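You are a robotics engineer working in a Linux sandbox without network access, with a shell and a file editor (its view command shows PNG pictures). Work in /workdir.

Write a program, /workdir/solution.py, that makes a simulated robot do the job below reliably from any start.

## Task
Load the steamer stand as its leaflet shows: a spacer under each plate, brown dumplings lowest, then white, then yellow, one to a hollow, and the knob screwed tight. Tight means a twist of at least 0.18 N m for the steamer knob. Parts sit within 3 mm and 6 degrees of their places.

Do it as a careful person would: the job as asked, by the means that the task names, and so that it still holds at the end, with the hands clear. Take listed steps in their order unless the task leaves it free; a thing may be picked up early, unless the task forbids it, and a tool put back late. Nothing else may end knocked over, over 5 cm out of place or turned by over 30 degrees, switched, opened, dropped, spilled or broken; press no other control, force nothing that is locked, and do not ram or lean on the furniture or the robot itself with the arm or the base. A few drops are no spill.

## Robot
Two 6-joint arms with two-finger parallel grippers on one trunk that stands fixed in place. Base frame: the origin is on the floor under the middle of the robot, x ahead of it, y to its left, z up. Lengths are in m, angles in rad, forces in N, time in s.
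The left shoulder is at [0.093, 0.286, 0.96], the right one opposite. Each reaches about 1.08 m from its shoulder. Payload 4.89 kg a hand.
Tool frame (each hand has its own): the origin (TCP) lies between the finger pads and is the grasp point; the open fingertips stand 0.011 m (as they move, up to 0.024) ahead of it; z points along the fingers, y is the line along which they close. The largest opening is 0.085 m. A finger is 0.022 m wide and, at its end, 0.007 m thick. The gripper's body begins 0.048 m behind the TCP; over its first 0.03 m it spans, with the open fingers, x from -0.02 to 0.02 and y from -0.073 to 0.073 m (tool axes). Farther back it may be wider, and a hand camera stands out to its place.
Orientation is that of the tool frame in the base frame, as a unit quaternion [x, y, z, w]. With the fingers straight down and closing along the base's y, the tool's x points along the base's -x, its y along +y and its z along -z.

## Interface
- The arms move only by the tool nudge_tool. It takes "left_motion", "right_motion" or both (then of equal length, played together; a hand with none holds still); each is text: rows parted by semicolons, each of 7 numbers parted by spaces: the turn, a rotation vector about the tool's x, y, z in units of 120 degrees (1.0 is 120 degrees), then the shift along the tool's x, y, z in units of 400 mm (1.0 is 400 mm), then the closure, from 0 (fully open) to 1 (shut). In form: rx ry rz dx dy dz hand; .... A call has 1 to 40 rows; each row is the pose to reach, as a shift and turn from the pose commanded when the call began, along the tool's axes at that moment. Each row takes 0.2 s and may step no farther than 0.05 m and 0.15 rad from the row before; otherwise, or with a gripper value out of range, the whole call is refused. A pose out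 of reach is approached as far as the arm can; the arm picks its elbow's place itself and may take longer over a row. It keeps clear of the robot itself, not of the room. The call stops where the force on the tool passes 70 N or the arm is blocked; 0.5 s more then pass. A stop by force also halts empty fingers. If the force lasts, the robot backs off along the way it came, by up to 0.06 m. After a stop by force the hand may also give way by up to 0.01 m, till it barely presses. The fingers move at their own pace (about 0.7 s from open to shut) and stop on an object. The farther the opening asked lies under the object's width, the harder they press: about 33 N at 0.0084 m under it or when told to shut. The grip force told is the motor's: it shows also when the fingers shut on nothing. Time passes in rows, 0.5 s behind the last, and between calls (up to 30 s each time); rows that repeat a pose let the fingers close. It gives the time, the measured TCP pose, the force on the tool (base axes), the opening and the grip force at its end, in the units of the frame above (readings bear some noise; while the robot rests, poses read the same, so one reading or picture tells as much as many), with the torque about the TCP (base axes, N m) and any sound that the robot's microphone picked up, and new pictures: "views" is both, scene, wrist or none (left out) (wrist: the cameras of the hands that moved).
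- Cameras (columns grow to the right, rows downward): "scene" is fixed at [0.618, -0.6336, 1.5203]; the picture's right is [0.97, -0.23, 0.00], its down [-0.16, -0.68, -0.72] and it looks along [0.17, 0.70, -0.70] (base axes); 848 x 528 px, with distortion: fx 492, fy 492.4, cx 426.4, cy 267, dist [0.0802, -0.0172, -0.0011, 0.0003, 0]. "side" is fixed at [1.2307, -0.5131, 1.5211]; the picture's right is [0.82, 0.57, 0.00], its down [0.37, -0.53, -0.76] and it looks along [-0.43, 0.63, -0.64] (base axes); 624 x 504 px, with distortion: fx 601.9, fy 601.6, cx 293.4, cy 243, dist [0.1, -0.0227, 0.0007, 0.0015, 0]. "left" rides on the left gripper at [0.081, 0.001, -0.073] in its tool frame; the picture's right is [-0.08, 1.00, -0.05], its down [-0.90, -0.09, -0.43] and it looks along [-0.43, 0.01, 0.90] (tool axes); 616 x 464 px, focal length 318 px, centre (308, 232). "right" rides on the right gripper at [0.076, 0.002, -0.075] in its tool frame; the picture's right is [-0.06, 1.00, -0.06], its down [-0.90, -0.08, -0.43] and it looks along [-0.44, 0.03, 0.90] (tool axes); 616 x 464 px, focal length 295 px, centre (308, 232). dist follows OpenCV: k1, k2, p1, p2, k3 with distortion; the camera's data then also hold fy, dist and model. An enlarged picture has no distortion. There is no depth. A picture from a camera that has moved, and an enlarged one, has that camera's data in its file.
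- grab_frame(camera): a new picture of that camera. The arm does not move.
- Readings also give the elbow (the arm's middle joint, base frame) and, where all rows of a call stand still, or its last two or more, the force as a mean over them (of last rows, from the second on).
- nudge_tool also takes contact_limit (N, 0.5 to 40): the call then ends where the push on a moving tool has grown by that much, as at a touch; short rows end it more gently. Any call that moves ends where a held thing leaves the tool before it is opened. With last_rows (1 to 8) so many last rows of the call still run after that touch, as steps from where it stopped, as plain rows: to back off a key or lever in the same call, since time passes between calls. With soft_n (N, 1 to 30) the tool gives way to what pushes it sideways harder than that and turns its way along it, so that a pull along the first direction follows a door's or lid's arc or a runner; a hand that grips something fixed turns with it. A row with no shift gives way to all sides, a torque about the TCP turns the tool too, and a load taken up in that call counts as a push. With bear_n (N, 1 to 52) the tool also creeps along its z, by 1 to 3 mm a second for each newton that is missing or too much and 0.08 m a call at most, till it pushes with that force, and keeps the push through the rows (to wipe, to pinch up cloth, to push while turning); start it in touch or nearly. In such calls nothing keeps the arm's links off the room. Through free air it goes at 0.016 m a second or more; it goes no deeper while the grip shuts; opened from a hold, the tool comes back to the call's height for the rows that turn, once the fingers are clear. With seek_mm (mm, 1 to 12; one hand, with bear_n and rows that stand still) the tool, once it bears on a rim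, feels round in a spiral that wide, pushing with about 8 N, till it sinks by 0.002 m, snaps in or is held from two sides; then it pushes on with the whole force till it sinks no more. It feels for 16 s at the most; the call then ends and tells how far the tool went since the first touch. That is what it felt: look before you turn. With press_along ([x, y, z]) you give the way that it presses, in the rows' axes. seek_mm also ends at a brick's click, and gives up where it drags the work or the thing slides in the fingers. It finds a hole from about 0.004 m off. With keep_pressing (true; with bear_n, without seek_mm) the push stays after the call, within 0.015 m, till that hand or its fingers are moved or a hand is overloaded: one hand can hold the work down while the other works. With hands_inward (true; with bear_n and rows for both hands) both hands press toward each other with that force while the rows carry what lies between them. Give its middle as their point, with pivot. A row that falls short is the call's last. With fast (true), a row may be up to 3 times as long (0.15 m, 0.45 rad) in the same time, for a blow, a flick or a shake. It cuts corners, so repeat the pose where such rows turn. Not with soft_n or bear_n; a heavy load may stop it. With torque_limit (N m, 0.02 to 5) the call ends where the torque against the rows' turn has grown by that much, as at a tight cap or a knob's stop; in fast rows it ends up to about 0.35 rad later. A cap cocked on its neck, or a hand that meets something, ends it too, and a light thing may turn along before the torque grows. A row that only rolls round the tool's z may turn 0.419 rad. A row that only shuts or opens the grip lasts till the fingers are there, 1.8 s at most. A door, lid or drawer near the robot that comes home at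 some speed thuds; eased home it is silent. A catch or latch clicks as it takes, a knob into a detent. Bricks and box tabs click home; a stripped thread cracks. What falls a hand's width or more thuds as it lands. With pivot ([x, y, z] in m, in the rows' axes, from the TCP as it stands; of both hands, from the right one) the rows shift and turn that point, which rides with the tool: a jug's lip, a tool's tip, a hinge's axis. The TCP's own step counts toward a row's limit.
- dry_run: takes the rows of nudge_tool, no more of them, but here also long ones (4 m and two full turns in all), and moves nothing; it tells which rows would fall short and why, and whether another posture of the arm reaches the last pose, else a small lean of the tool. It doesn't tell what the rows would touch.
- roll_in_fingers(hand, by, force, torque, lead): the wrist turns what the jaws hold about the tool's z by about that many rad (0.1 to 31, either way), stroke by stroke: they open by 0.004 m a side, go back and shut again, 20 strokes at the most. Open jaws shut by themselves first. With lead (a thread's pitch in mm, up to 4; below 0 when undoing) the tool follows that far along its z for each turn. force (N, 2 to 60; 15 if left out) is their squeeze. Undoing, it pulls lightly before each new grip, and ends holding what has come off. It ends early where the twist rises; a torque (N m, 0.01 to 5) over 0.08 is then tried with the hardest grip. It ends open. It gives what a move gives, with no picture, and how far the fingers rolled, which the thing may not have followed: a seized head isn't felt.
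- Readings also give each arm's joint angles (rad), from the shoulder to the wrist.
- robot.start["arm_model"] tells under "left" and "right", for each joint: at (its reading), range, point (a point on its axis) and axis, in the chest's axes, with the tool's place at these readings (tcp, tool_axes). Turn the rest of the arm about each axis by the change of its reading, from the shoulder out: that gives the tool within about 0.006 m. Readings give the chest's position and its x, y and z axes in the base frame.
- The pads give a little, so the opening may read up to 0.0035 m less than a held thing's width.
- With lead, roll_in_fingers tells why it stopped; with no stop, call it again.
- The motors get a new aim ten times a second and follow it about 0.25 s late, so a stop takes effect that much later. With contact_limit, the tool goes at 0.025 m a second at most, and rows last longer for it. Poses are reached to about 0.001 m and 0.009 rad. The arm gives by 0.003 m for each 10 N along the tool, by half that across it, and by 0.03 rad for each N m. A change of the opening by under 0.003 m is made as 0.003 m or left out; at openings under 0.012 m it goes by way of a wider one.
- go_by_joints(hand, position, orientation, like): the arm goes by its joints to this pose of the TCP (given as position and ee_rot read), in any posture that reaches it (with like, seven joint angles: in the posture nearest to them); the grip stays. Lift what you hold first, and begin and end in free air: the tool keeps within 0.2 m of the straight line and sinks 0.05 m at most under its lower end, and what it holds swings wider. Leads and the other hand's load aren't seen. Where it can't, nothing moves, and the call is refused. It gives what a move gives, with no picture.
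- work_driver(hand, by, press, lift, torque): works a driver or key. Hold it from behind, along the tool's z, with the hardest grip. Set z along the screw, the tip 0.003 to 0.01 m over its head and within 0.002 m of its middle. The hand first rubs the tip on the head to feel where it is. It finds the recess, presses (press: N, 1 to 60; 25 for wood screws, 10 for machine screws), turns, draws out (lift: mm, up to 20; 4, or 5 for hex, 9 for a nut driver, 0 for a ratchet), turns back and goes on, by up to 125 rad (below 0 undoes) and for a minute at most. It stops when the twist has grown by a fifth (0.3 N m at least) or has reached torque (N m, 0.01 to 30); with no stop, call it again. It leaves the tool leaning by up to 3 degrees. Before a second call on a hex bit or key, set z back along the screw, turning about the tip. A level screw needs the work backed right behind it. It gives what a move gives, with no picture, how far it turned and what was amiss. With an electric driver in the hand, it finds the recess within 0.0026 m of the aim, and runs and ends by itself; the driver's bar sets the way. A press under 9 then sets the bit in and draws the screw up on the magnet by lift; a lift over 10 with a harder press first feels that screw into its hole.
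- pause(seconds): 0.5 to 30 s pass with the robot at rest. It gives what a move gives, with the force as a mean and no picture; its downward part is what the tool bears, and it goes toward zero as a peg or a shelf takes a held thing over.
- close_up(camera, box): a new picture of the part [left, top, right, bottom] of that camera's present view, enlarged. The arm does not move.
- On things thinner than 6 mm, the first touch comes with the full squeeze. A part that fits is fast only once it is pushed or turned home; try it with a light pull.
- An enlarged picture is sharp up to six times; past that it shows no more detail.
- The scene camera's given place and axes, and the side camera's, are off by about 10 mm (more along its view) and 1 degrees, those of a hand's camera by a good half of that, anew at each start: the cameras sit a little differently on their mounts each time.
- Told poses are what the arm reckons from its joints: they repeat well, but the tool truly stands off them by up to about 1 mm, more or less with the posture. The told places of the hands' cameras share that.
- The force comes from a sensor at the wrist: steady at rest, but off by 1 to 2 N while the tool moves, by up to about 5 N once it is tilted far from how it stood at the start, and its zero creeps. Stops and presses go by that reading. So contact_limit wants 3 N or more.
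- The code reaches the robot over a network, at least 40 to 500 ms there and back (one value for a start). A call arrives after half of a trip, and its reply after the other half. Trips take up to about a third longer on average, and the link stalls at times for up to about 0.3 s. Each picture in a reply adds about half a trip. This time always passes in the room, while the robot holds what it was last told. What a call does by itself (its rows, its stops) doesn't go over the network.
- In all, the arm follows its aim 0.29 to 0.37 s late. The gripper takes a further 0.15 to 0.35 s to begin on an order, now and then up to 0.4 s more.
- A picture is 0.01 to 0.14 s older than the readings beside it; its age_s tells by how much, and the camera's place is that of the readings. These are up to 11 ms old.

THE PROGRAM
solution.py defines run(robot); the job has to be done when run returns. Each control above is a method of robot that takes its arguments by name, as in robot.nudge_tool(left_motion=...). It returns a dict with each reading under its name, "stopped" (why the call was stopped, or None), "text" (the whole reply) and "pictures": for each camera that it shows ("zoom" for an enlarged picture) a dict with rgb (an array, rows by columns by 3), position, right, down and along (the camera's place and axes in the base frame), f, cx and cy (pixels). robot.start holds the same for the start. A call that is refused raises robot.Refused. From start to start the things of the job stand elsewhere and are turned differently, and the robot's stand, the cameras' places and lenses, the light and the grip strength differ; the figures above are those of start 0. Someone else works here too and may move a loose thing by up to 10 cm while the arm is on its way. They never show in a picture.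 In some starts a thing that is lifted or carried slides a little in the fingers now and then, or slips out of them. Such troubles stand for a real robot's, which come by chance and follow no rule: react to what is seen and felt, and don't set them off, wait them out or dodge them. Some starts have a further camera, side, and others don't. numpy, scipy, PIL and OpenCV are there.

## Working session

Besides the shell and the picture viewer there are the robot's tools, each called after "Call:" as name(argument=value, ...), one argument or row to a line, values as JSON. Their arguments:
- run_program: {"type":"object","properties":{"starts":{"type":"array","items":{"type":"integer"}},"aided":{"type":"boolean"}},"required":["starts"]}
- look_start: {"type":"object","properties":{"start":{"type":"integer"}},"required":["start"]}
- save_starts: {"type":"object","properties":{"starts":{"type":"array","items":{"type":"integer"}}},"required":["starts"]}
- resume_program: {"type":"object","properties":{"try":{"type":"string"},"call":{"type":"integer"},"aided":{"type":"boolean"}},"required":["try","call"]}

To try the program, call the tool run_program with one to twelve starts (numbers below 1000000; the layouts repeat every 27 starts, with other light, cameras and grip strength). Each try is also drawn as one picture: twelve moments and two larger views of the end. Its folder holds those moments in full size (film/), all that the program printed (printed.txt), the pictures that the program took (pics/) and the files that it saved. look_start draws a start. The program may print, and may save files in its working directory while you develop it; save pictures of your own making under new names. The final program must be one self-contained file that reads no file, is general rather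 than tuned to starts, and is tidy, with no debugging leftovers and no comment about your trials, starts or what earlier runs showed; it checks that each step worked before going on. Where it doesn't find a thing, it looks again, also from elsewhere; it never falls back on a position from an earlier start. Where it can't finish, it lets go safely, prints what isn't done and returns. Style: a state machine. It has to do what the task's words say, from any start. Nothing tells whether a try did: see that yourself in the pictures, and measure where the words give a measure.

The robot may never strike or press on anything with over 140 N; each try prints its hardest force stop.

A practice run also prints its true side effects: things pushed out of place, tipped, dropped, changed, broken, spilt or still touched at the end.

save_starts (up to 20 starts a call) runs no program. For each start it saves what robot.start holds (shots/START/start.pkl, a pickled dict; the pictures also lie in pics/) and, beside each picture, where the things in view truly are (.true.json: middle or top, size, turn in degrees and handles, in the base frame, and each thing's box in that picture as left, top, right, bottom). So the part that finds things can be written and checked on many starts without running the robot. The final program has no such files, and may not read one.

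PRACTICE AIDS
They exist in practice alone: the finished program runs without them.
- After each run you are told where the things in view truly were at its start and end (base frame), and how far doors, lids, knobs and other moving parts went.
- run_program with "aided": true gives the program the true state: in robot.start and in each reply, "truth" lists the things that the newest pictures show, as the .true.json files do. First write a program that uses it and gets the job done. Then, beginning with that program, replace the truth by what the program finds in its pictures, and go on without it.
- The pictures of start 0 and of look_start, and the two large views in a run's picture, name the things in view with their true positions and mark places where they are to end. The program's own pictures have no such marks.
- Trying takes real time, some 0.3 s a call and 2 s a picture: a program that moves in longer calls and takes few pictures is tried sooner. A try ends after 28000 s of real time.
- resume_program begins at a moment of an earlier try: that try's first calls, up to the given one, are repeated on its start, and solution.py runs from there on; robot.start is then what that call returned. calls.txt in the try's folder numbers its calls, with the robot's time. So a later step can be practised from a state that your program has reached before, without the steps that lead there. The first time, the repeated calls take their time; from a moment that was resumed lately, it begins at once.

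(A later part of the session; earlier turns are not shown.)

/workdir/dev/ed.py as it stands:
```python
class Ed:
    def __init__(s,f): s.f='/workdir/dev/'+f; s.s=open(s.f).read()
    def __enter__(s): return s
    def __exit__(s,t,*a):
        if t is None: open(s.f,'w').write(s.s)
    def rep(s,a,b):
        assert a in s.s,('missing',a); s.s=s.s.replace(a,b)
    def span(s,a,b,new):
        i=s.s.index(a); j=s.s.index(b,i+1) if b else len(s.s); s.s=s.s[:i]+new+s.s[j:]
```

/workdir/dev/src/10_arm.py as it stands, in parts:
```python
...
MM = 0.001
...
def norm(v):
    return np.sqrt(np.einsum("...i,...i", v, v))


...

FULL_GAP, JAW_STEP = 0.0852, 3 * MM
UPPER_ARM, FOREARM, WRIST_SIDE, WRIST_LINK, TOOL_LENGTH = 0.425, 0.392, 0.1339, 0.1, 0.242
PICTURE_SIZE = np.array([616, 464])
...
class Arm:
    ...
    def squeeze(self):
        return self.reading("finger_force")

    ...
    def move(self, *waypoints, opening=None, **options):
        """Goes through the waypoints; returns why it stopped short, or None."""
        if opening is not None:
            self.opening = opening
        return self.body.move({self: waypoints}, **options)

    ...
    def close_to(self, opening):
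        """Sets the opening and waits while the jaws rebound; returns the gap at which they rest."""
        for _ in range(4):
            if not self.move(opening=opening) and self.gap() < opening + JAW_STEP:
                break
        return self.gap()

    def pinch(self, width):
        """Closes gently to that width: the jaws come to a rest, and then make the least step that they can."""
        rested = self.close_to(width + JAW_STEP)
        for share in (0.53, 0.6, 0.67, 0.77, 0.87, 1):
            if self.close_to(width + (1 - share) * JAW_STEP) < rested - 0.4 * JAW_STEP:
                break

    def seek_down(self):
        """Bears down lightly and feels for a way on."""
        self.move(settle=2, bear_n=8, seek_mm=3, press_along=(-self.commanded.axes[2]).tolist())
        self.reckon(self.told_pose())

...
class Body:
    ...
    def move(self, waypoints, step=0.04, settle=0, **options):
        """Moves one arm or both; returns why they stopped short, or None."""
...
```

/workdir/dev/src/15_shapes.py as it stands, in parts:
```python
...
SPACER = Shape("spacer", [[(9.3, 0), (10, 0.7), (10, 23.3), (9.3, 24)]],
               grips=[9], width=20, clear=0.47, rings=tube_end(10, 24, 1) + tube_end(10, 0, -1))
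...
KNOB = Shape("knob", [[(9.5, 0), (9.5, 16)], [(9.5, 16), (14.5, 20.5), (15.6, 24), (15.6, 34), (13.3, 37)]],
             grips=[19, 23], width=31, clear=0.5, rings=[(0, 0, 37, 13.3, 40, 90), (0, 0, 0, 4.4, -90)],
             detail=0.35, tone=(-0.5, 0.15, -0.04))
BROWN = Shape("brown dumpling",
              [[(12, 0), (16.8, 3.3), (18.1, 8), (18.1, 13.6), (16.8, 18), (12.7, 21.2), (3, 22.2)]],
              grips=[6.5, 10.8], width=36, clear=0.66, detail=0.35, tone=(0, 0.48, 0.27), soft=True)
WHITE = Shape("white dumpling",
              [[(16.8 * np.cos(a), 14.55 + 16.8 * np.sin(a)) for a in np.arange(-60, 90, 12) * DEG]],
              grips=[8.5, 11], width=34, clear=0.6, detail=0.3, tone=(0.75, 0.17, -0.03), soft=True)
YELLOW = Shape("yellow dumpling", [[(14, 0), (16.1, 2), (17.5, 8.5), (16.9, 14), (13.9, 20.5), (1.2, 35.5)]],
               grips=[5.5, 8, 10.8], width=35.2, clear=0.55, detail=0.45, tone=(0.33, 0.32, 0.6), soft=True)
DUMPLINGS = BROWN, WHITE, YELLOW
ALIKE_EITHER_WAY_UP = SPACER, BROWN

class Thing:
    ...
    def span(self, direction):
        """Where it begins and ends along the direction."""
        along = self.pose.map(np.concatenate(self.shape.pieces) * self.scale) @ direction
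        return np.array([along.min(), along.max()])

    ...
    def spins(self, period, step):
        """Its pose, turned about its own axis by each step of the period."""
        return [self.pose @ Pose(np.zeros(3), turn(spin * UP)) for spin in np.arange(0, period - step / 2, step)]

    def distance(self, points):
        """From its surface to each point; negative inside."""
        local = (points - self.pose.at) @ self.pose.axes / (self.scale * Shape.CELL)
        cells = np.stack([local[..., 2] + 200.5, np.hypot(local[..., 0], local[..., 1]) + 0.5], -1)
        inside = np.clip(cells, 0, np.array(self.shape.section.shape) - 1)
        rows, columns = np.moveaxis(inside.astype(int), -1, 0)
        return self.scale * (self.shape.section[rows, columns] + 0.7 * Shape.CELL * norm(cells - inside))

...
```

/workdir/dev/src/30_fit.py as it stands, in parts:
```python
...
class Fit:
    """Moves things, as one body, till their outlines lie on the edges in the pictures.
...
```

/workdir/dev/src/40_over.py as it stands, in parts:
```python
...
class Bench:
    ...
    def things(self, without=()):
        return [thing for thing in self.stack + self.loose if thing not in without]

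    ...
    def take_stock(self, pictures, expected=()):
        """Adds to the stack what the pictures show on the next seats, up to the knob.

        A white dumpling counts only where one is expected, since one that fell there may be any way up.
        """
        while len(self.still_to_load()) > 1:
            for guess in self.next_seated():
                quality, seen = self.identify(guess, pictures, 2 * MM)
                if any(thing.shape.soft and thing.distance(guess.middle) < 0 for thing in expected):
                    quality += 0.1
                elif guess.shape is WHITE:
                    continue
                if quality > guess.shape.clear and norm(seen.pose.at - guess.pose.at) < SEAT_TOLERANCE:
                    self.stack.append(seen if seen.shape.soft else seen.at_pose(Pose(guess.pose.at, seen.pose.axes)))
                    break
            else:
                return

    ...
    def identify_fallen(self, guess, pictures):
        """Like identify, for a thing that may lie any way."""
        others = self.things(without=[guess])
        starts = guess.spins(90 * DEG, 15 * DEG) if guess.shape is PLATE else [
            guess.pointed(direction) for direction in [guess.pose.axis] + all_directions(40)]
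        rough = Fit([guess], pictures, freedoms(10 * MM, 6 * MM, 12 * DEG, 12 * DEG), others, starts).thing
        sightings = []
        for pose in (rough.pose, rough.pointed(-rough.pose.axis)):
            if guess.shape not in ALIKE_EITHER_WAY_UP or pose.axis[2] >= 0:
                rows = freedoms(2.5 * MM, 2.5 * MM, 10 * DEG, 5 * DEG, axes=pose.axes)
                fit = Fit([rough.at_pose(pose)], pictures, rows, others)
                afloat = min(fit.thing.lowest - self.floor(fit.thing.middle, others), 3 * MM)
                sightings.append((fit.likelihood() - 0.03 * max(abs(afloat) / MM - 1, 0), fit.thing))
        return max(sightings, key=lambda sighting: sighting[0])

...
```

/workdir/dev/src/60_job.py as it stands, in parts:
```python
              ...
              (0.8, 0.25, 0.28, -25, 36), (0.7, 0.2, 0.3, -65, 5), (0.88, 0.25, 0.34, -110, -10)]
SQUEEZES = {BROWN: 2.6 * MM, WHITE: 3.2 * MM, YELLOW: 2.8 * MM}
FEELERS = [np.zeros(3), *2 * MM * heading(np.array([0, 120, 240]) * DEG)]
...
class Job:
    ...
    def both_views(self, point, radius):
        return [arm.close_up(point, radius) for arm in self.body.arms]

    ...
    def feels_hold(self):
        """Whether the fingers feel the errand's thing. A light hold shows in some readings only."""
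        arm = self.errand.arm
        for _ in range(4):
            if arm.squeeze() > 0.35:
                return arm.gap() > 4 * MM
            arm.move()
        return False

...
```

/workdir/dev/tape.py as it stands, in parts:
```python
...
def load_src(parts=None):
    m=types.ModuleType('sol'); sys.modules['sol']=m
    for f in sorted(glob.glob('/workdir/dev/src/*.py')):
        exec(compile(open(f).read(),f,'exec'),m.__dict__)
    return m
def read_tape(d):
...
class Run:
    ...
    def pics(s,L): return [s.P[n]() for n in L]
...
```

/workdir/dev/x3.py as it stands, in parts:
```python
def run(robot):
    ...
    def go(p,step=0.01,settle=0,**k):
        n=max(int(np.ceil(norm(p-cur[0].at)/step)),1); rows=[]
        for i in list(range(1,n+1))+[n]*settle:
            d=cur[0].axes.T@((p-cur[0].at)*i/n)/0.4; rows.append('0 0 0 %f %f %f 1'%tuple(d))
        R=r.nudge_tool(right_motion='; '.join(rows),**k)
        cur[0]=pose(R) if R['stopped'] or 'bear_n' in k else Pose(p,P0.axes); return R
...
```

```bash
cd /workdir/dev && python - <<'E'
from tape import *
T=read_tape('/workdir/runs/034_start29'); s=''
for n,name,kw,r in T:
    if n>38 and n<205:
        if name=='close_up': s+='\n%d '%n
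        elif 'right_motion' in kw:
            snd=[x for x in r['text'].split('\n') if 'sound' in x or 'hear' in x]
            s+='%.1f>%.1f:%.1f%s%s%s '%((1-float(kw['right_motion'].split()[-1]))*85.2,r['right_finger_gap']*1e3,r['right_finger_force'],'!'*bool(r['stopped']),'F%s'%r['right_ft_force'] if np.linalg.norm(r['right_ft_force'])>2.5 else '',snd or '')
import re
print(re.sub(r'(\d\d\.\d>\d\d\.\d):(\S+) (?:\1:(\S+) )(?:\1:(\S+) )?(?:\1:(\S+) )?',r'\1:\2,\3,\4,\5 ',s))
E
```

```text
85.2>85.2:0.1 45.1>45.1:0.0 
41 45.1>45.1:0.1 35.3>35.3:0.0 33.7>42.5:1.5! 33.7>34.1:1.4 33.5>34.1:0.7 33.3>34.1:1.1 33.0>34.1:1.1 32.7>34.1:1.1 32.3>34.1:0.8,1.1,0.4,0.5 32.3>34.1:1.8,1.7,0.7,1.1 32.3>34.1:0.7 45.1>45.6:0.1 
60 45.1>45.6:0.1 35.3>35.5:0.0 33.7>33.1:1.5,1.9,1.5,1.9 33.7>33.1:1.9,2.0,1.7,1.3 33.7>33.1:1.7 45.1>44.9:0.0 
73 45.1>44.9:0.0 35.3>35.3:0.1 33.7>35.3:0.1 33.5>35.3:0.2 33.3>35.3:0.0 33.0>35.3:0.0 32.7>32.9:2.0,1.8,1.7,2.3 32.7>32.9:1.6,1.4,1.7,1.8 32.7>32.9:2.4 45.1>45.6:0.1 
90 45.1>45.6:0.0 34.1>34.3:0.0 32.5>31.9:1.2,2.0,1.5, 32.5>32.4:1.6,1.7,, 32.5>31.9:1.7 32.5>32.4:1.3 32.5>31.9:1.5,1.9,, 45.1>45.1:0.1 
103 45.1>44.9:0.0 32.9>33.1:0.6 31.3>31.2:0.0! 31.3>31.7:0.8,0.7,0.8,0.7 31.3>31.7:0.6,0.4,0.2,0.7 31.3>31.7:1.1 45.1>45.1:0.0 
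117 45.1>45.1:0.0 35.3>35.3:0.0 33.7>35.3:0.2 33.5>35.3:0.1 33.3>32.4:0.1,0.1,0.0,0.0 33.3>32.4:0.0,0.1,0.1,0.0 33.3>32.4:0.0 45.1>45.1:0.1 
132 45.1>45.1:0.1 34.1>34.3:0.1 32.5>31.2:0.1,0.0,0.1,0.0 32.5>31.2:0.0,0.0,0.0,0.1 32.5>31.2:0.1 45.1>45.1:0.0 
145 45.1>45.1:0.1 32.9>33.1:0.1 31.3>30.5:0.6,0.4,0.3,1.0 31.3>30.5:0.6,0.6,0.4,1.1 31.3>30.5:0.6 45.1>45.6:0.0 
158 45.1>45.6:0.1 35.3>35.5:0.0 33.7>35.5:0.0 33.5>35.5:0.2 33.3>32.4:0.0,0.1,0.1,0.0 33.3>32.4:0.0,0.0,0.1,0.0 33.3>32.4:0.0 45.1>45.6:0.1 
173 45.1>45.1:0.0 34.1>34.3:0.0 32.5>31.7:0.0,0.1,0.1,0.0 32.5>31.7:0.0,0.0,0.1,0.0 32.5>31.2:0.1 45.1>45.1:0.1 
186 45.1>45.1:0.1 32.9>33.1:0.0 31.3>30.5:0.0,0.0,0.0,0.1 31.3>30.5:0.0,0.0,0.1,0.0 31.3>30.5:0.0 45.1>45.1:0.1,0.1,0.1, 45.9>45.1:0.1 
202 45.9>45.1:0.1 36.1>36.5:0.0 
```

```bash
cd /workdir/dev && python - <<'E'
from ed import Ed
with Ed('src/10_arm.py') as e:
    e.span('    def pinch','    def seek_down','''    def mean_squeeze(self):
        readings = []
        for _ in range(4):
            self.move()
            readings.append(self.squeeze())
        return np.mean(readings)

    def pinch(self, width):
        """Closes gently to that width, and anew to a lesser one if no squeeze is felt.

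        The jaws come to a rest, and then make the least step that they can.
        """
        wide = self.opening
        for width in width - np.arange(4) * MM:
            self.close_to(wide)
            rested = self.close_to(width + JAW_STEP)
            for share in (0.53, 0.6, 0.67, 0.77, 0.87, 1):
                if self.close_to(width + (1 - share) * JAW_STEP) < rested - 0.3 * JAW_STEP:
                    break
            if self.mean_squeeze() > LEAST_SQUEEZE_N:
                break

''')
    e.rep('''FULL_GAP, JAW_STEP = 0.0852, 3 * MM
''','''FULL_GAP, JAW_STEP, LEAST_SQUEEZE_N = 0.0852, 3 * MM, 0.35
''')
with Ed('src/15_shapes.py') as e:
    e.rep('ALIKE_EITHER_WAY_UP = SPACER, BROWN','MAY_BE_UPSIDE_DOWN = KNOB, WHITE, YELLOW')
    e.rep('grips=[5.5, 8, 10.8]','grips=[6, 7.5, 10.8]')
with Ed('src/40_over.py') as e:
    e.rep('guess.shape not in ALIKE_EITHER_WAY_UP or','guess.shape in MAY_BE_UPSIDE_DOWN or')
    e.rep('if any(thing.shape.soft and thing.distance(guess.middle) < 0 for thing in expected):','if any(norm(thing.middle - guess.middle) < 10 * MM for thing in expected):')
with Ed('src/60_job.py') as e:
    e.rep('{BROWN: 2.6 * MM, WHITE: 3.2 * MM, YELLOW: 2.8 * MM}','{BROWN: 2.4 * MM, WHITE: 3 * MM, YELLOW: 2.3 * MM}')
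    e.rep('arm.squeeze() > 0.35','arm.squeeze() > LEAST_SQUEEZE_N')
E
cat > t27.py <<'E'
# redo recorded take_stock fits: likelihood of present and absent things
from tape import *
S=load_src(); out={}
for d in [x for a in sys.argv[1:] for x in sorted(glob.glob('/workdir/runs/'+a))]:
    R=Run(S,d)
    for k,f in R.fits.items():
        t=R.things(f['things'])
        if f['state']!='inspect' or t[0].shape is S.STAND: continue
        g=S.Fit(t,R.pics(f['pics']),f['rows'][np.abs(f['rows']).sum(1)>0],R.things(f['others']),t[0].spins(90*S.DEG,15*S.DEG) if t[0].shape is S.PLATE else None)
        out.setdefault(t[0].shape.name[:3],[]).append(g.quality)
for k,v in sorted(out.items()): print(k,' '.join('%d:%d'%(a*5,b) for a,b in enumerate(np.bincount((np.array(v)*20).astype(int))) if b))
E
python t27.py '033*' '031*' '032_start2[136]'
```

```text
bro 5:1 10:1 15:17 20:14 25:12 30:21 35:32 40:28 45:12 50:4 55:1 60:1 80:1 85:16 90:16 95:10
kno 70:4
pla 15:2 20:15 25:11 50:1 55:3 60:11 65:13 70:1
spa 25:7 30:8 35:3 45:1 65:10 70:18 75:2
whi 0:1 10:10 15:19 20:34 25:32 30:17 35:17 75:1 80:10 85:19 90:9
yel 0:2 5:2 10:3 15:17 20:18 25:6 30:11 35:5 40:6 45:1 50:2 55:2 60:1 65:5 70:12 75:3 85:2
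```

```bash
cd /workdir/dev && ls -la . src && cat build.sh && wc -l src/*.py
```

```text
.:
total 272
drwxr-xr-x 6 agent agent 4096 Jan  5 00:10 .
drwxr-xr-x 8 agent agent 4096 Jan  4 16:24 ..
-rwxr-xr-x 1 agent agent  206 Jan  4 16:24 build.sh
drwxr-xr-x 2 agent agent 4096 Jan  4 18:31 cache
-rw-r--r-- 1 agent agent  810 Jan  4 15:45 cal006.pkl
-rw-r--r-- 1 agent agent 1146 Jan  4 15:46 cal006j.pkl
-rw-r--r-- 1 agent agent 3619 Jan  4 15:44 cal1.py
-rw-r--r-- 1 agent agent 1685 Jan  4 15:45 cal2.py
-rw-r--r-- 1 agent agent 1082 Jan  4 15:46 cal3.py
-rw-r--r-- 1 agent agent 1503 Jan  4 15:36 common.py
-rw-r--r-- 1 agent agent 2152 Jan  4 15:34 e1.py
-rw-r--r-- 1 agent agent 1464 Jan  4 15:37 e2.py
-rw-r--r-- 1 agent agent 1705 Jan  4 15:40 e3.py
-rw-r--r-- 1 agent agent 2529 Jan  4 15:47 e4.py
-rw-r--r-- 1 agent agent  952 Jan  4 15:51 e5.py
-rw-r--r-- 1 agent agent  712 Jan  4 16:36 e6.py
-rw-r--r-- 1 agent agent  373 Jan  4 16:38 ed.py
-rw-r--r-- 1 agent agent 2074 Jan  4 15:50 geo.py
-rw-r--r-- 1 agent agent 1207 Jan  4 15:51 hook.py
-rw-r--r-- 1 agent agent 4929 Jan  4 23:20 hook2.py
-rw-r--r-- 1 agent agent  327 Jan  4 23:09 lg.py
-rw-r--r-- 1 agent agent 2945 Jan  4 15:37 lib0.py
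-rw-r--r-- 1 agent agent  563 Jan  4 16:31 show.py
-rw-r--r-- 1 agent agent  882 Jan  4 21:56 sm.py
-rw-r--r-- 1 agent agent  858 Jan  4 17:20 sq.py
-rw-r--r-- 1 agent agent 1374 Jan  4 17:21 sq2.py
drwxr-xr-x 2 agent agent 4096 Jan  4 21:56 src
drwxr-xr-x 2 agent agent 4096 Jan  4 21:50 src_bak1
drwxr-xr-x 2 agent agent 4096 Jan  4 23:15 src_bak2
-rw-r--r-- 1 agent agent  848 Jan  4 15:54 t1.py
-rw-r--r-- 1 agent agent  814 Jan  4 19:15 t10.py
-rw-r--r-- 1 agent agent  935 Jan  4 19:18 t11.py
-rw-r--r-- 1 agent agent  821 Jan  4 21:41 t12.py
-rw-r--r-- 1 agent agent  961 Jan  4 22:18 t13.py
-rw-r--r-- 1 agent agent  865 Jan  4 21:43 t14.py
-rw-r--r-- 1 agent agent  570 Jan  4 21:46 t15.py
-rw-r--r-- 1 agent agent  768 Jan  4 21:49 t16.py
-rw-r--r-- 1 agent agent  715 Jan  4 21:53 t17.py
-rw-r--r-- 1 agent agent  652 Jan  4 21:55 t18.py
-rw-r--r-- 1 agent agent  793 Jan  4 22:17 t19.py
-rw-r--r-- 1 agent agent  995 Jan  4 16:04 t2.py
-rw-r--r-- 1 agent agent  643 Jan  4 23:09 t20.py
-rw-r--r-- 1 agent agent 1140 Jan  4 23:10 t21.py
-rw-r--r-- 1 agent agent 1472 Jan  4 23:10 t22.py
-rw-r--r-- 1 agent agent 1097 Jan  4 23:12 t23.py
-rw-r--r-- 1 agent agent  607 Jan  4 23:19 t24.py
-rw-r--r-- 1 agent agent 1527 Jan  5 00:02 t25.py
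-rw-r--r-- 1 agent agent 1043 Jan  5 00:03 t26.py
-rw-r--r-- 1 agent agent  705 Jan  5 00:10 t27.py
-rw-r--r-- 1 agent agent 1262 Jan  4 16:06 t3.py
-rw-r--r-- 1 agent agent  833 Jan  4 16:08 t4.py
-rw-r--r-- 1 agent agent 1251 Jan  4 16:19 t5.py
-rw-r--r-- 1 agent agent 1465 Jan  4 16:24 t6.py
-rw-r--r-- 1 agent agent 1133 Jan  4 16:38 t7.py
-rw-r--r-- 1 agent agent 1243 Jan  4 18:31 t8.py
-rw-r--r-- 1 agent agent 1715 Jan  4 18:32 t9.py
-rw-r--r-- 1 agent agent 4638 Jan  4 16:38 tape.py
-rw-r--r-- 1 agent agent  386 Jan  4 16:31 tp.py
-rw-r--r-- 1 agent agent  381 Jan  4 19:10 tr.py
-rw-r--r-- 1 agent agent 1580 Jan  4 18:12 x1.py
-rw-r--r-- 1 agent agent 1709 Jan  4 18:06 x2.py
-rw-r--r-- 1 agent agent 1516 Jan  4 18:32 x3.py
-rw-r--r-- 1 agent agent  248 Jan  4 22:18 x4.py
-rw-r--r-- 1 agent agent  349 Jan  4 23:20 x5.py
-rw-r--r-- 1 agent agent 1496 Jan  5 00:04 x6.py
-rw-r--r-- 1 agent agent  490 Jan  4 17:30 xs.py

src:
total 116
drwxr-xr-x 2 agent agent  4096 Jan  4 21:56 .
drwxr-xr-x 6 agent agent  4096 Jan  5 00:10 ..
-rw-r--r-- 1 agent agent 17362 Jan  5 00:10 10_arm.py
-rw-r--r-- 1 agent agent  9227 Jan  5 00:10 15_shapes.py
-rw-r--r-- 1 agent agent  8103 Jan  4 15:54 20_cal.py
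-rw-r--r-- 1 agent agent 11920 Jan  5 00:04 30_fit.py
-rw-r--r-- 1 agent agent 17369 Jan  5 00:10 40_over.py
-rw-r--r-- 1 agent agent 14654 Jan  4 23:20 50_plan.py
-rw-r--r-- 1 agent agent 19911 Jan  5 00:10 60_job.py
#!/bin/bash
cd /workdir/dev
if [ "$1" = final ]; then cat src/*.py > ../solution.py; else cat src/*.py hook.py hook2.py "$@" > ../solution.py; fi
python -m py_compile ../solution.py && wc -l ../solution.py
  429 src/10_arm.py
  182 src/15_shapes.py
  155 src/20_cal.py
  205 src/30_fit.py
  325 src/40_over.py
  278 src/50_plan.py
  412 src/60_job.py
 1986 total
```

```bash
cd /workdir/dev && cat src/60_job.py
```

```text
# ---------------------------------------------------------------- the job

class State(enum.Enum):
    CALIBRATE = enum.auto()
    SURVEY = enum.auto()
    PLAN = enum.auto()
    EXAMINE = enum.auto()
    APPROACH = enum.auto()
    GRASP = enum.auto()
    CARRY = enum.auto()
    THREAD = enum.auto()
    LOWER = enum.auto()
    SCREW = enum.auto()
    TIGHTEN = enum.auto()
    RELEASE = enum.auto()
    INSPECT = enum.auto()
    RECOVER = enum.auto()
    PUT_BACK = enum.auto()
    WITHDRAW = enum.auto()
    DONE = enum.auto()


# Views of the left hand, mirrored for the right one: x, y, height over the table, yaw and lean in degrees.
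OVERVIEW = [(0.7, 0.5, 0.33, 0, -10), (0.87, 0.5, 0.32, 0, 0), (0.87, 0.16, 0.32, 0, 0), (0.7, 0.17, 0.33, 0, -10)]
SIDE_VIEWS = [(0.62, 0.45, 0.28, 30, 20), (0.88, 0.45, 0.34, 90, -10), (0.75, 0.33, 0.3, 140, 0),
              (0.8, 0.25, 0.28, -25, 36), (0.7, 0.2, 0.3, -65, 5), (0.88, 0.25, 0.34, -110, -10)]
SQUEEZES = {BROWN: 2.4 * MM, WHITE: 3 * MM, YELLOW: 2.3 * MM}
FEELERS = [np.zeros(3), *2 * MM * heading(np.array([0, 120, 240]) * DEG)]
THREAD_PITCH_MM = 1.25
SEATING_NM, TIGHT_NM, TWIST_LIMIT_NM = 0.08, 0.22, 0.29
MOST_SETBACKS_A_STEP, MOST_PLANS_A_STEP = 5, 50


class Job:
    """The state machine. Each state's method does its step, checks it and returns the next state."""

    def __init__(self, robot):
        self.body = Body(robot)
        self.bench = self.planner = self.errand = self.hold = self.target = None
        self.stand_spot, self.pictures, self.examined = np.zeros(3), [], {}
        self.progress = self.setbacks = self.plans = 0

    def run(self):
        state = State.CALIBRATE
        while state is not State.DONE:
            try:
                state = getattr(self, state.name.lower())()
            except (Setback, self.body.robot.Refused) as setback:
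                print(f"{state.name.lower()}: {setback}")
                self.setbacks += 1
                state = (State.DONE if state is State.WITHDRAW else
                         State.WITHDRAW if self.setbacks > 2 * MOST_SETBACKS_A_STEP else State.RECOVER)
        undone = self.bench.still_to_load() if self.bench and self.bench.stack else LOADING_ORDER
        print(f"Not done: the knob is not tight; still to load: {', '.join(shape.name for shape in undone)}."
              if undone else "Done: the stand is loaded and the knob is tight.")

    # ------------------------------------------------------------ moving and looking

    def look_from(self, views, table):
        pictures = []
        for arm in self.body.arms:
            arm.opening = FULL_GAP
        for x, y, height, yaw, lean in views:
            self.body.move({arm: [Pose((x, arm.side * y, table + height), attitude(arm.side * yaw * DEG, lean * DEG))]
                            for arm in self.body.arms}, settle=2)
            pictures += [arm.picture() for arm in self.body.arms]
        return pictures

    def travel(self, arm, goal):
        """Takes the hand to the goal by a clear route. A held thing is looked at when it seems to be gone."""
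        carries = self.hold and arm is self.errand.arm
        for _ in range(4):
            route = (self.planner.route(arm, goal, self.errand.thing.at_pose(self.hold), [self.errand.thing])
                     if carries else self.planner.route(arm, goal))
            stopped = arm.move(*route, settle=1)
            if not (carries and stopped and "left the tool" in stopped):
                break
            self.measure_hold()
        if stopped or norm(arm.pose().at - arm.within_reach(goal).at) > 8 * MM:
            raise Setback(f"the {arm.name} arm did not arrive")

    def settle_at(self, arm, pose):
        """Takes the hand the last bit of the way."""
        miss = arm.pose().inverse() @ pose
        if (norm(miss.at) > 0.9 * MM or miss.tilt > 0.5 * DEG) and arm.move(pose, step=0.01, settle=1):
            raise Setback(f"the {arm.name} arm was stopped")

    def keep_watch(self, arm):
        """Takes the arm out of the way, with its camera on the stand."""
        at = np.array([0.52, arm.side * 0.5, self.bench.table + 0.34])
        sight = self.bench.stand.middle - at
        pose = Pose(at, attitude(bearing(sight), angle_between(unit(sight), -UP) - 30 * DEG))
        if norm(arm.pose().at - at) > 0.02 or angle_between(arm.pose().axis, pose.axis) > 10 * DEG:
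            self.travel(arm, pose)

    def both_views(self, point, radius):
        return [arm.close_up(point, radius) for arm in self.body.arms]

    def follow(self, seen):
        """Takes over where the errand's thing was seen, and moves the pick along; returns by how much."""
        errand = self.errand
        shift = seen.middle - errand.thing.middle
        errand.thing.pose, errand.pick = seen.pose, errand.pick.shifted(shift)
        return norm(shift)

    def feels_hold(self):
        """Whether the fingers feel the errand's thing. A light hold shows in some readings only."""
        arm = self.errand.arm
        for _ in range(4):
            if arm.squeeze() > LEAST_SQUEEZE_N:
                return arm.gap() > 4 * MM
            arm.move()
        return False

    def measure_hold(self):
        """Sees how the thing sits in the fingers."""
        arm, thing, others = self.errand.arm, self.errand.thing, self.bench.things(without=[self.errand.thing])
        felt, tool = self.feels_hold(), arm.pose()
        thing.pose, pads = tool @ self.hold, np.roll(tool.axes, 1, 1)
        pictures = self.both_views(thing.middle, thing.extent + 12 * MM)
        firm = freedoms(0.8 * MM, 0.8 * MM, 0.3 * DEG, 0.5 * DEG, thing.shape.soft * 0.02, axes=pads)
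        loose = np.r_[freedoms(7 * MM, 0.8 * MM, 0.3 * DEG, 8 * DEG, thing.shape.soft * 0.02, axes=pads),
                      freedoms(spin=(thing.shape is PLATE) * 14 * DEG, axes=thing.pose.axes)]
        fit, slid = (Fit([thing], pictures, rows, others) for rows in (firm, loose))
        shift = norm(slid.thing.middle - thing.middle)
        if fit.quality < min(0.75, slid.quality - 0.08) and shift < (16 if felt else 5) * MM:
            fit = slid
        if not felt and not (thing.shape.soft and fit.quality > 0.5):
            self.hold = None
            raise Setback(f"the {thing.shape.name} is not in the fingers")
        if fit.quality < SEEN:
            raise Setback(f"the {thing.shape.name} is not seen in the fingers")
        if fit is slid or not thing.shape.soft:
            thing.pose, self.hold = fit.thing.pose, tool.inverse() @ fit.thing.pose

    def let_go(self):
        arm = self.errand.arm
        arm.set_opening(max(self.errand.thing.width, arm.gap()) + 2 * FINGER_PLAY if self.hold else arm.opening)
        self.hold = None
        arm.move(arm.aim().shifted(HOVER * UP), step=0.02, settle=1)

    def check_stand(self, newest=()):
        """Makes sure of where the stand is."""
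        stand = self.bench.stand
        if not self.bench.follow_stand(self.both_views(stand.middle, stand.extent + 0.01), newest):
            self.bench.find_stand(Overview([arm.picture() for arm in self.body.arms], self.bench.table))

    # ------------------------------------------------------------ states

    def calibrate(self):
        """Calibrates the hand cameras on the table, and finds all things in the same pictures."""
        guess = self.body.left.base[2] - 0.2
        pictures = self.look_from([(0.68, y, 0.34, 0, -10) for y in (0.28, 0.48)], guess)
        table = np.mean([table_height_by_parallax(*pictures[k::2], guess) for k in (0, 1)])
        pictures += self.look_from(SIDE_VIEWS + OVERVIEW[:0:-1], table)
        table, misfit = calibrate(self.body.arms, pictures, table)
        if misfit > MM:
            raise Setback("the pictures of the table do not agree")
        self.bench = Bench(table)
        self.planner = Planner(self.body, self.bench)
        overview = Overview(pictures, table)
        for arm in self.body.arms:
            arm.table_colour = overview.table_colour(arm)
            arm.learn_close_up_cast()
        self.bench.find_stand(overview)
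        self.bench.survey(overview)
        return State.PLAN

    def survey(self):
        """Finds everything anew. What has moved is to be examined."""
        bench = self.bench
        sure = [thing for thing in bench.loose if thing not in bench.doubtful and not thing.lies]
        overview = Overview(self.look_from(OVERVIEW + SIDE_VIEWS[::-1], bench.table), bench.table)
        bench.find_stand(overview)
        for arm in self.body.arms:
            self.keep_watch(arm)
        spot = bench.crown.pose.at + 0.04 * UP
        bench.recount(self.both_views(spot, 0.1) + overview.nearest_pictures(spot, []))
        bench.survey(overview)
        bench.doubtful |= {thing for thing in bench.loose if not bench.is_on_rod(thing)
                           and all(norm(thing.middle - other.middle) > 3 * MM for other in sure)}
        return State.PLAN

    def plan(self):
        """Chooses the next errand."""
        bench = self.bench
        if len(bench.stack) > self.progress:
            self.progress, self.setbacks, self.plans = len(bench.stack), 0, 0
        self.plans += 1
        if not bench.still_to_load() or self.plans > MOST_PLANS_A_STEP:
            return State.WITHDRAW
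        if bench.doubtful:
            return State.EXAMINE
        if len(bench.stack) == 1 and norm(bench.stand.middle - self.stand_spot) > 0.02:
            self.errand = self.planner.stand_errand()
            if self.errand:
                return State.APPROACH
            self.stand_spot = bench.stand.middle
        self.errand = self.planner.next_errand()
        return State.APPROACH

    def examine(self):
        """Looks closely at a doubtful thing from several sides, to see whether it is there and how it lies."""
        bench, thing, pictures = self.bench, self.bench.doubtful.pop(), []
        arm = min(self.body.arms, key=lambda arm: norm(thing.middle - arm.base))
        self.keep_watch(self.body.other(arm))
        arm.opening = FULL_GAP
        for pose in self.planner.viewpoints(arm, thing):
            self.travel(arm, pose)
            pictures.append(arm.close_up(thing.middle, thing.extent + 0.02))
        bench.loose.remove(thing)
        if bench.is_on_stand(thing):
            bench.take_stock(pictures)
        quality, seen = bench.scrutinise(thing, pictures)
        if quality > CLEARLY_SEEN and bench.vacant(seen.middle):
            bench.loose.append(seen)
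            self.examined[seen] = quality
        alike = [other for other in bench.loose if other.shape is thing.shape and other not in bench.doubtful]
        if len(alike) > bench.still_to_load().count(thing.shape):
            bench.loose.remove(min(alike, key=lambda other: self.examined.get(other, 1)))
        return State.PLAN

    def approach(self):
        """Takes the hand over the thing, and makes sure that it is still there."""
        arm, thing = self.errand.arm, self.errand.thing
        self.keep_watch(self.body.other(arm))
        self.travel(arm, self.errand.pick.shifted(HOVER * UP))
        arm.set_opening(thing.width + 2 * FINGER_PLAY)
        self.pictures = [arm.close_up(thing.middle, thing.extent + 0.013)]
        quality, seen = self.bench.identify(thing, self.pictures, 8 * MM)
        if quality < SEEN:
            raise Setback(f"the {thing.shape.name} is not where it was")
        if quality < thing.shape.clear + 0.08 and not self.bench.is_on_rod(thing) and thing not in self.examined:
            self.bench.doubtful.add(thing)
            return State.PLAN
        return State.PLAN if self.follow(seen) > 3 * MM else State.GRASP

    def grasp(self):
        """Grips the thing and lifts it a little."""
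        arm, thing = self.errand.arm, self.errand.thing
        arm.move(self.errand.pick, step=5 * MM, contact_limit=4)
        if norm(arm.pose().at - self.errand.pick.at) > 6 * MM:
            raise Setback(f"the hand met something on its way to the {thing.shape.name}")
        self.pictures.append(arm.close_up(thing.middle, thing.extent + 0.01))
        fit, newest = (Fit([thing], pictures, freedoms(slide=1.5 * MM), self.bench.things(without=[thing]))
                       for pictures in (self.pictures, self.pictures[1:]))
        if newest.quality < thing.shape.clear - 0.05:
            raise Setback(f"the {thing.shape.name} is not between the fingers")
        self.follow(fit.thing)
        self.settle_at(arm, self.errand.pick)
        if thing.shape is KNOB and self.bench.is_on_rod(thing):
            return State.SCREW
        hold = arm.pose().inverse() @ thing.pose
        sides = thing.at_pose(hold).span(np.array([0, 1, 0]))
        self.hold = hold.shifted((0, -(sides.mean() if thing.lies else hold.at[1]), 0))
        if thing.shape.soft:
            arm.pinch(np.ptp(sides) * thing.width / (2 * thing.radius) - SQUEEZES[thing.shape])
        else:
            arm.move(opening=0, settle=1)
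        for _ in range(3):
            if not arm.move(self.errand.pick.shifted(0.025 * UP), step=7 * MM, settle=1):
                break
        self.measure_hold()
        return State.CARRY

    def carry(self):
        """Brings the thing over its place, and sees again how it is held and where the stand is."""
        arm, thing = self.errand.arm, self.errand.thing
        for _ in range(4):
            _, self.target = self.planner.placing(self.errand, self.hold)
            if not self.target:
                break
            self.travel(arm, self.planner.set_down(self.errand, self.hold, self.target)[1])
            self.measure_hold()
            if self.errand.loads:
                self.check_stand()
                self.errand.seats = self.bench.seats()
                self.target.at = min(self.errand.seats, key=lambda seat: norm(seat - self.target.at))
            above = self.planner.set_down(self.errand, self.hold, self.target)[1]
            if norm(above.at - arm.pose().at) < 4 * MM and angle_between(above.axis, arm.pose().axis) < 3 * DEG:
                self.settle_at(arm, above)
                return State.THREAD if self.errand.loads and not thing.shape.soft else State.LOWER
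        raise Setback(f"the {thing.shape.name} cannot be brought over its place")

    def thread(self):
        """Gets the thing's hole on to the rod."""
        arm, thing = self.errand.arm, self.errand.thing
        _, above = self.planner.set_down(self.errand, self.hold, self.target)

        def is_on():
            return (arm.pose() @ self.hold).at[2] < self.bench.stand.top[2] - 5 * MM

        for feeler in FEELERS:
            arm.move(above.shifted(feeler), above.shifted(feeler - 0.02 * UP), step=2 * MM, contact_limit=6)
            if not is_on() and self.feels_hold():
                arm.seek_down()
            if not self.feels_hold():
                self.hold = None
                raise Setback(f"the {thing.shape.name} left the fingers")
            if is_on():
                return State.SCREW if thing.shape is KNOB else State.LOWER
            arm.move(arm.aim().at_height(above.at[2]), step=5 * MM)
        raise Setback(f"the {thing.shape.name} does not go on the rod")

    def lower(self):
        """Lowers the thing to its place."""
        arm, thing = self.errand.arm, self.errand.thing
        goal, _ = self.planner.set_down(self.errand, self.hold, self.target)
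        height, on_rod = goal.at[2], self.errand.loads and not thing.shape.soft
        for _ in range(3):
            if arm.pose().at[2] > height:
                arm.move(arm.aim().at_height(height) if on_rod else goal,
                         step=5 * MM, contact_limit=12 if on_rod else 4)
            if arm.pose().at[2] < height + 3 * MM:
                return State.RELEASE
            if on_rod:
                arm.seek_down()
            elif "left the tool" not in (self.body.readings["stopped"] or ""):
                break
        raise Setback(f"the {thing.shape.name} does not go down to its place")

    def screw(self):
        """Runs the knob down to its seat. Where it binds higher up, it is turned back and run down anew."""
        arm, knob, self.hold = self.errand.arm, self.errand.thing, None
        for _ in range(3):
            if not any(arm.roll(by=31, lead=THREAD_PITCH_MM, torque=SEATING_NM) for _ in range(5)):
                break
            seen = self.bench.knob_on_rod(self.both_views(self.bench.stand.top, knob.extent + 0.02))
            if not seen:
                break
            if seen.pose.at[2] < self.bench.seats()[0][2] + SEAT_TOLERANCE:
                return State.TIGHTEN
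            arm.roll(by=-3, lead=-THREAD_PITCH_MM)
        raise Setback("the knob does not run down to its seat")

    def tighten(self):
        """Twists the knob till it has twice borne the torque, pushing down so that the stand does not turn along."""
        arm, borne = self.errand.arm, 0
        start, opening = Pose(arm.pose().at, attitude(arm.azimuth(arm.pose()))), arm.opening
        for push in np.array([4, 4, 5, 6, 7, 8]) * MM:
            arm.move(start, settle=1)
            zero, pushing = arm.reading("ft_torque")[2], start.shifted(-push * UP)
            arm.move(opening=0, settle=1)
            twist = [pushing.turned(turn(-angle * UP), pushing.at) for angle in np.arange(0, 1, 0.04)]
            stopped = arm.move(pushing, *twist, torque_limit=TWIST_LIMIT_NM)
            borne += "torque grew" in (stopped or "") or arm.reading("ft_torque")[2] - zero > TIGHT_NM
            arm.set_opening(opening)
            if borne == 2:
                self.target = Pose(self.bench.seats()[0])
                return State.RELEASE
        raise Setback("the knob does not come tight")

    def release(self):
        """Lets go and takes the hand clear."""
        self.let_go()
        self.errand.thing.pose = self.target
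        return State.INSPECT

    def inspect(self):
        """Sees that the thing is where it was put."""
        bench, thing, count = self.bench, self.errand.thing, len(self.bench.stack)
        if thing is bench.stand:
            self.check_stand()
        elif self.errand.loads:
            bench.loose.remove(thing)
            if not thing.shape.soft:
                self.check_stand([thing])
            pictures = self.both_views(thing.middle, thing.extent + 0.02)
            knob = bench.knob_on_rod(pictures)
            if knob:
                bench.stack.append(knob)
            bench.take_stock(pictures, [thing])
            if len(bench.stack) == count:
                raise Setback(f"the {thing.shape.name} is not seen in its place")
        elif thing in self.examined:
            bench.doubtful.add(thing)
        return State.PLAN

    def recover(self):
        """Frees the hand after a setback, so that the table can be looked over again."""
        if self.hold:
            return State.PUT_BACK
        if self.errand:
            errand, self.errand = self.errand, None
            errand.arm.set_opening(max(errand.thing.width + 2 * FINGER_PLAY, errand.arm.gap()))
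            self.keep_watch(errand.arm)
        if self.setbacks > MOST_SETBACKS_A_STEP:
            return State.WITHDRAW
        return State.SURVEY if self.bench and self.bench.stack else State.CALIBRATE

    def put_back(self):
        """Sets the held thing down where it was taken."""
        arm, pick = self.errand.arm, self.errand.pick
        with contextlib.suppress(Setback):
            self.travel(arm, pick.shifted(HOVER / 2 * UP))
        if self.hold:
            arm.move(arm.aim().at_height(pick.at[2]), step=5 * MM, contact_limit=4)
        self.let_go()
        return State.RECOVER

    def withdraw(self):
        """Takes both hands clear of the work."""
        if self.bench and self.bench.stack:
            for arm in self.body.arms:
                self.keep_watch(arm)
        return State.DONE


def run(robot):
    Job(robot).run()
```

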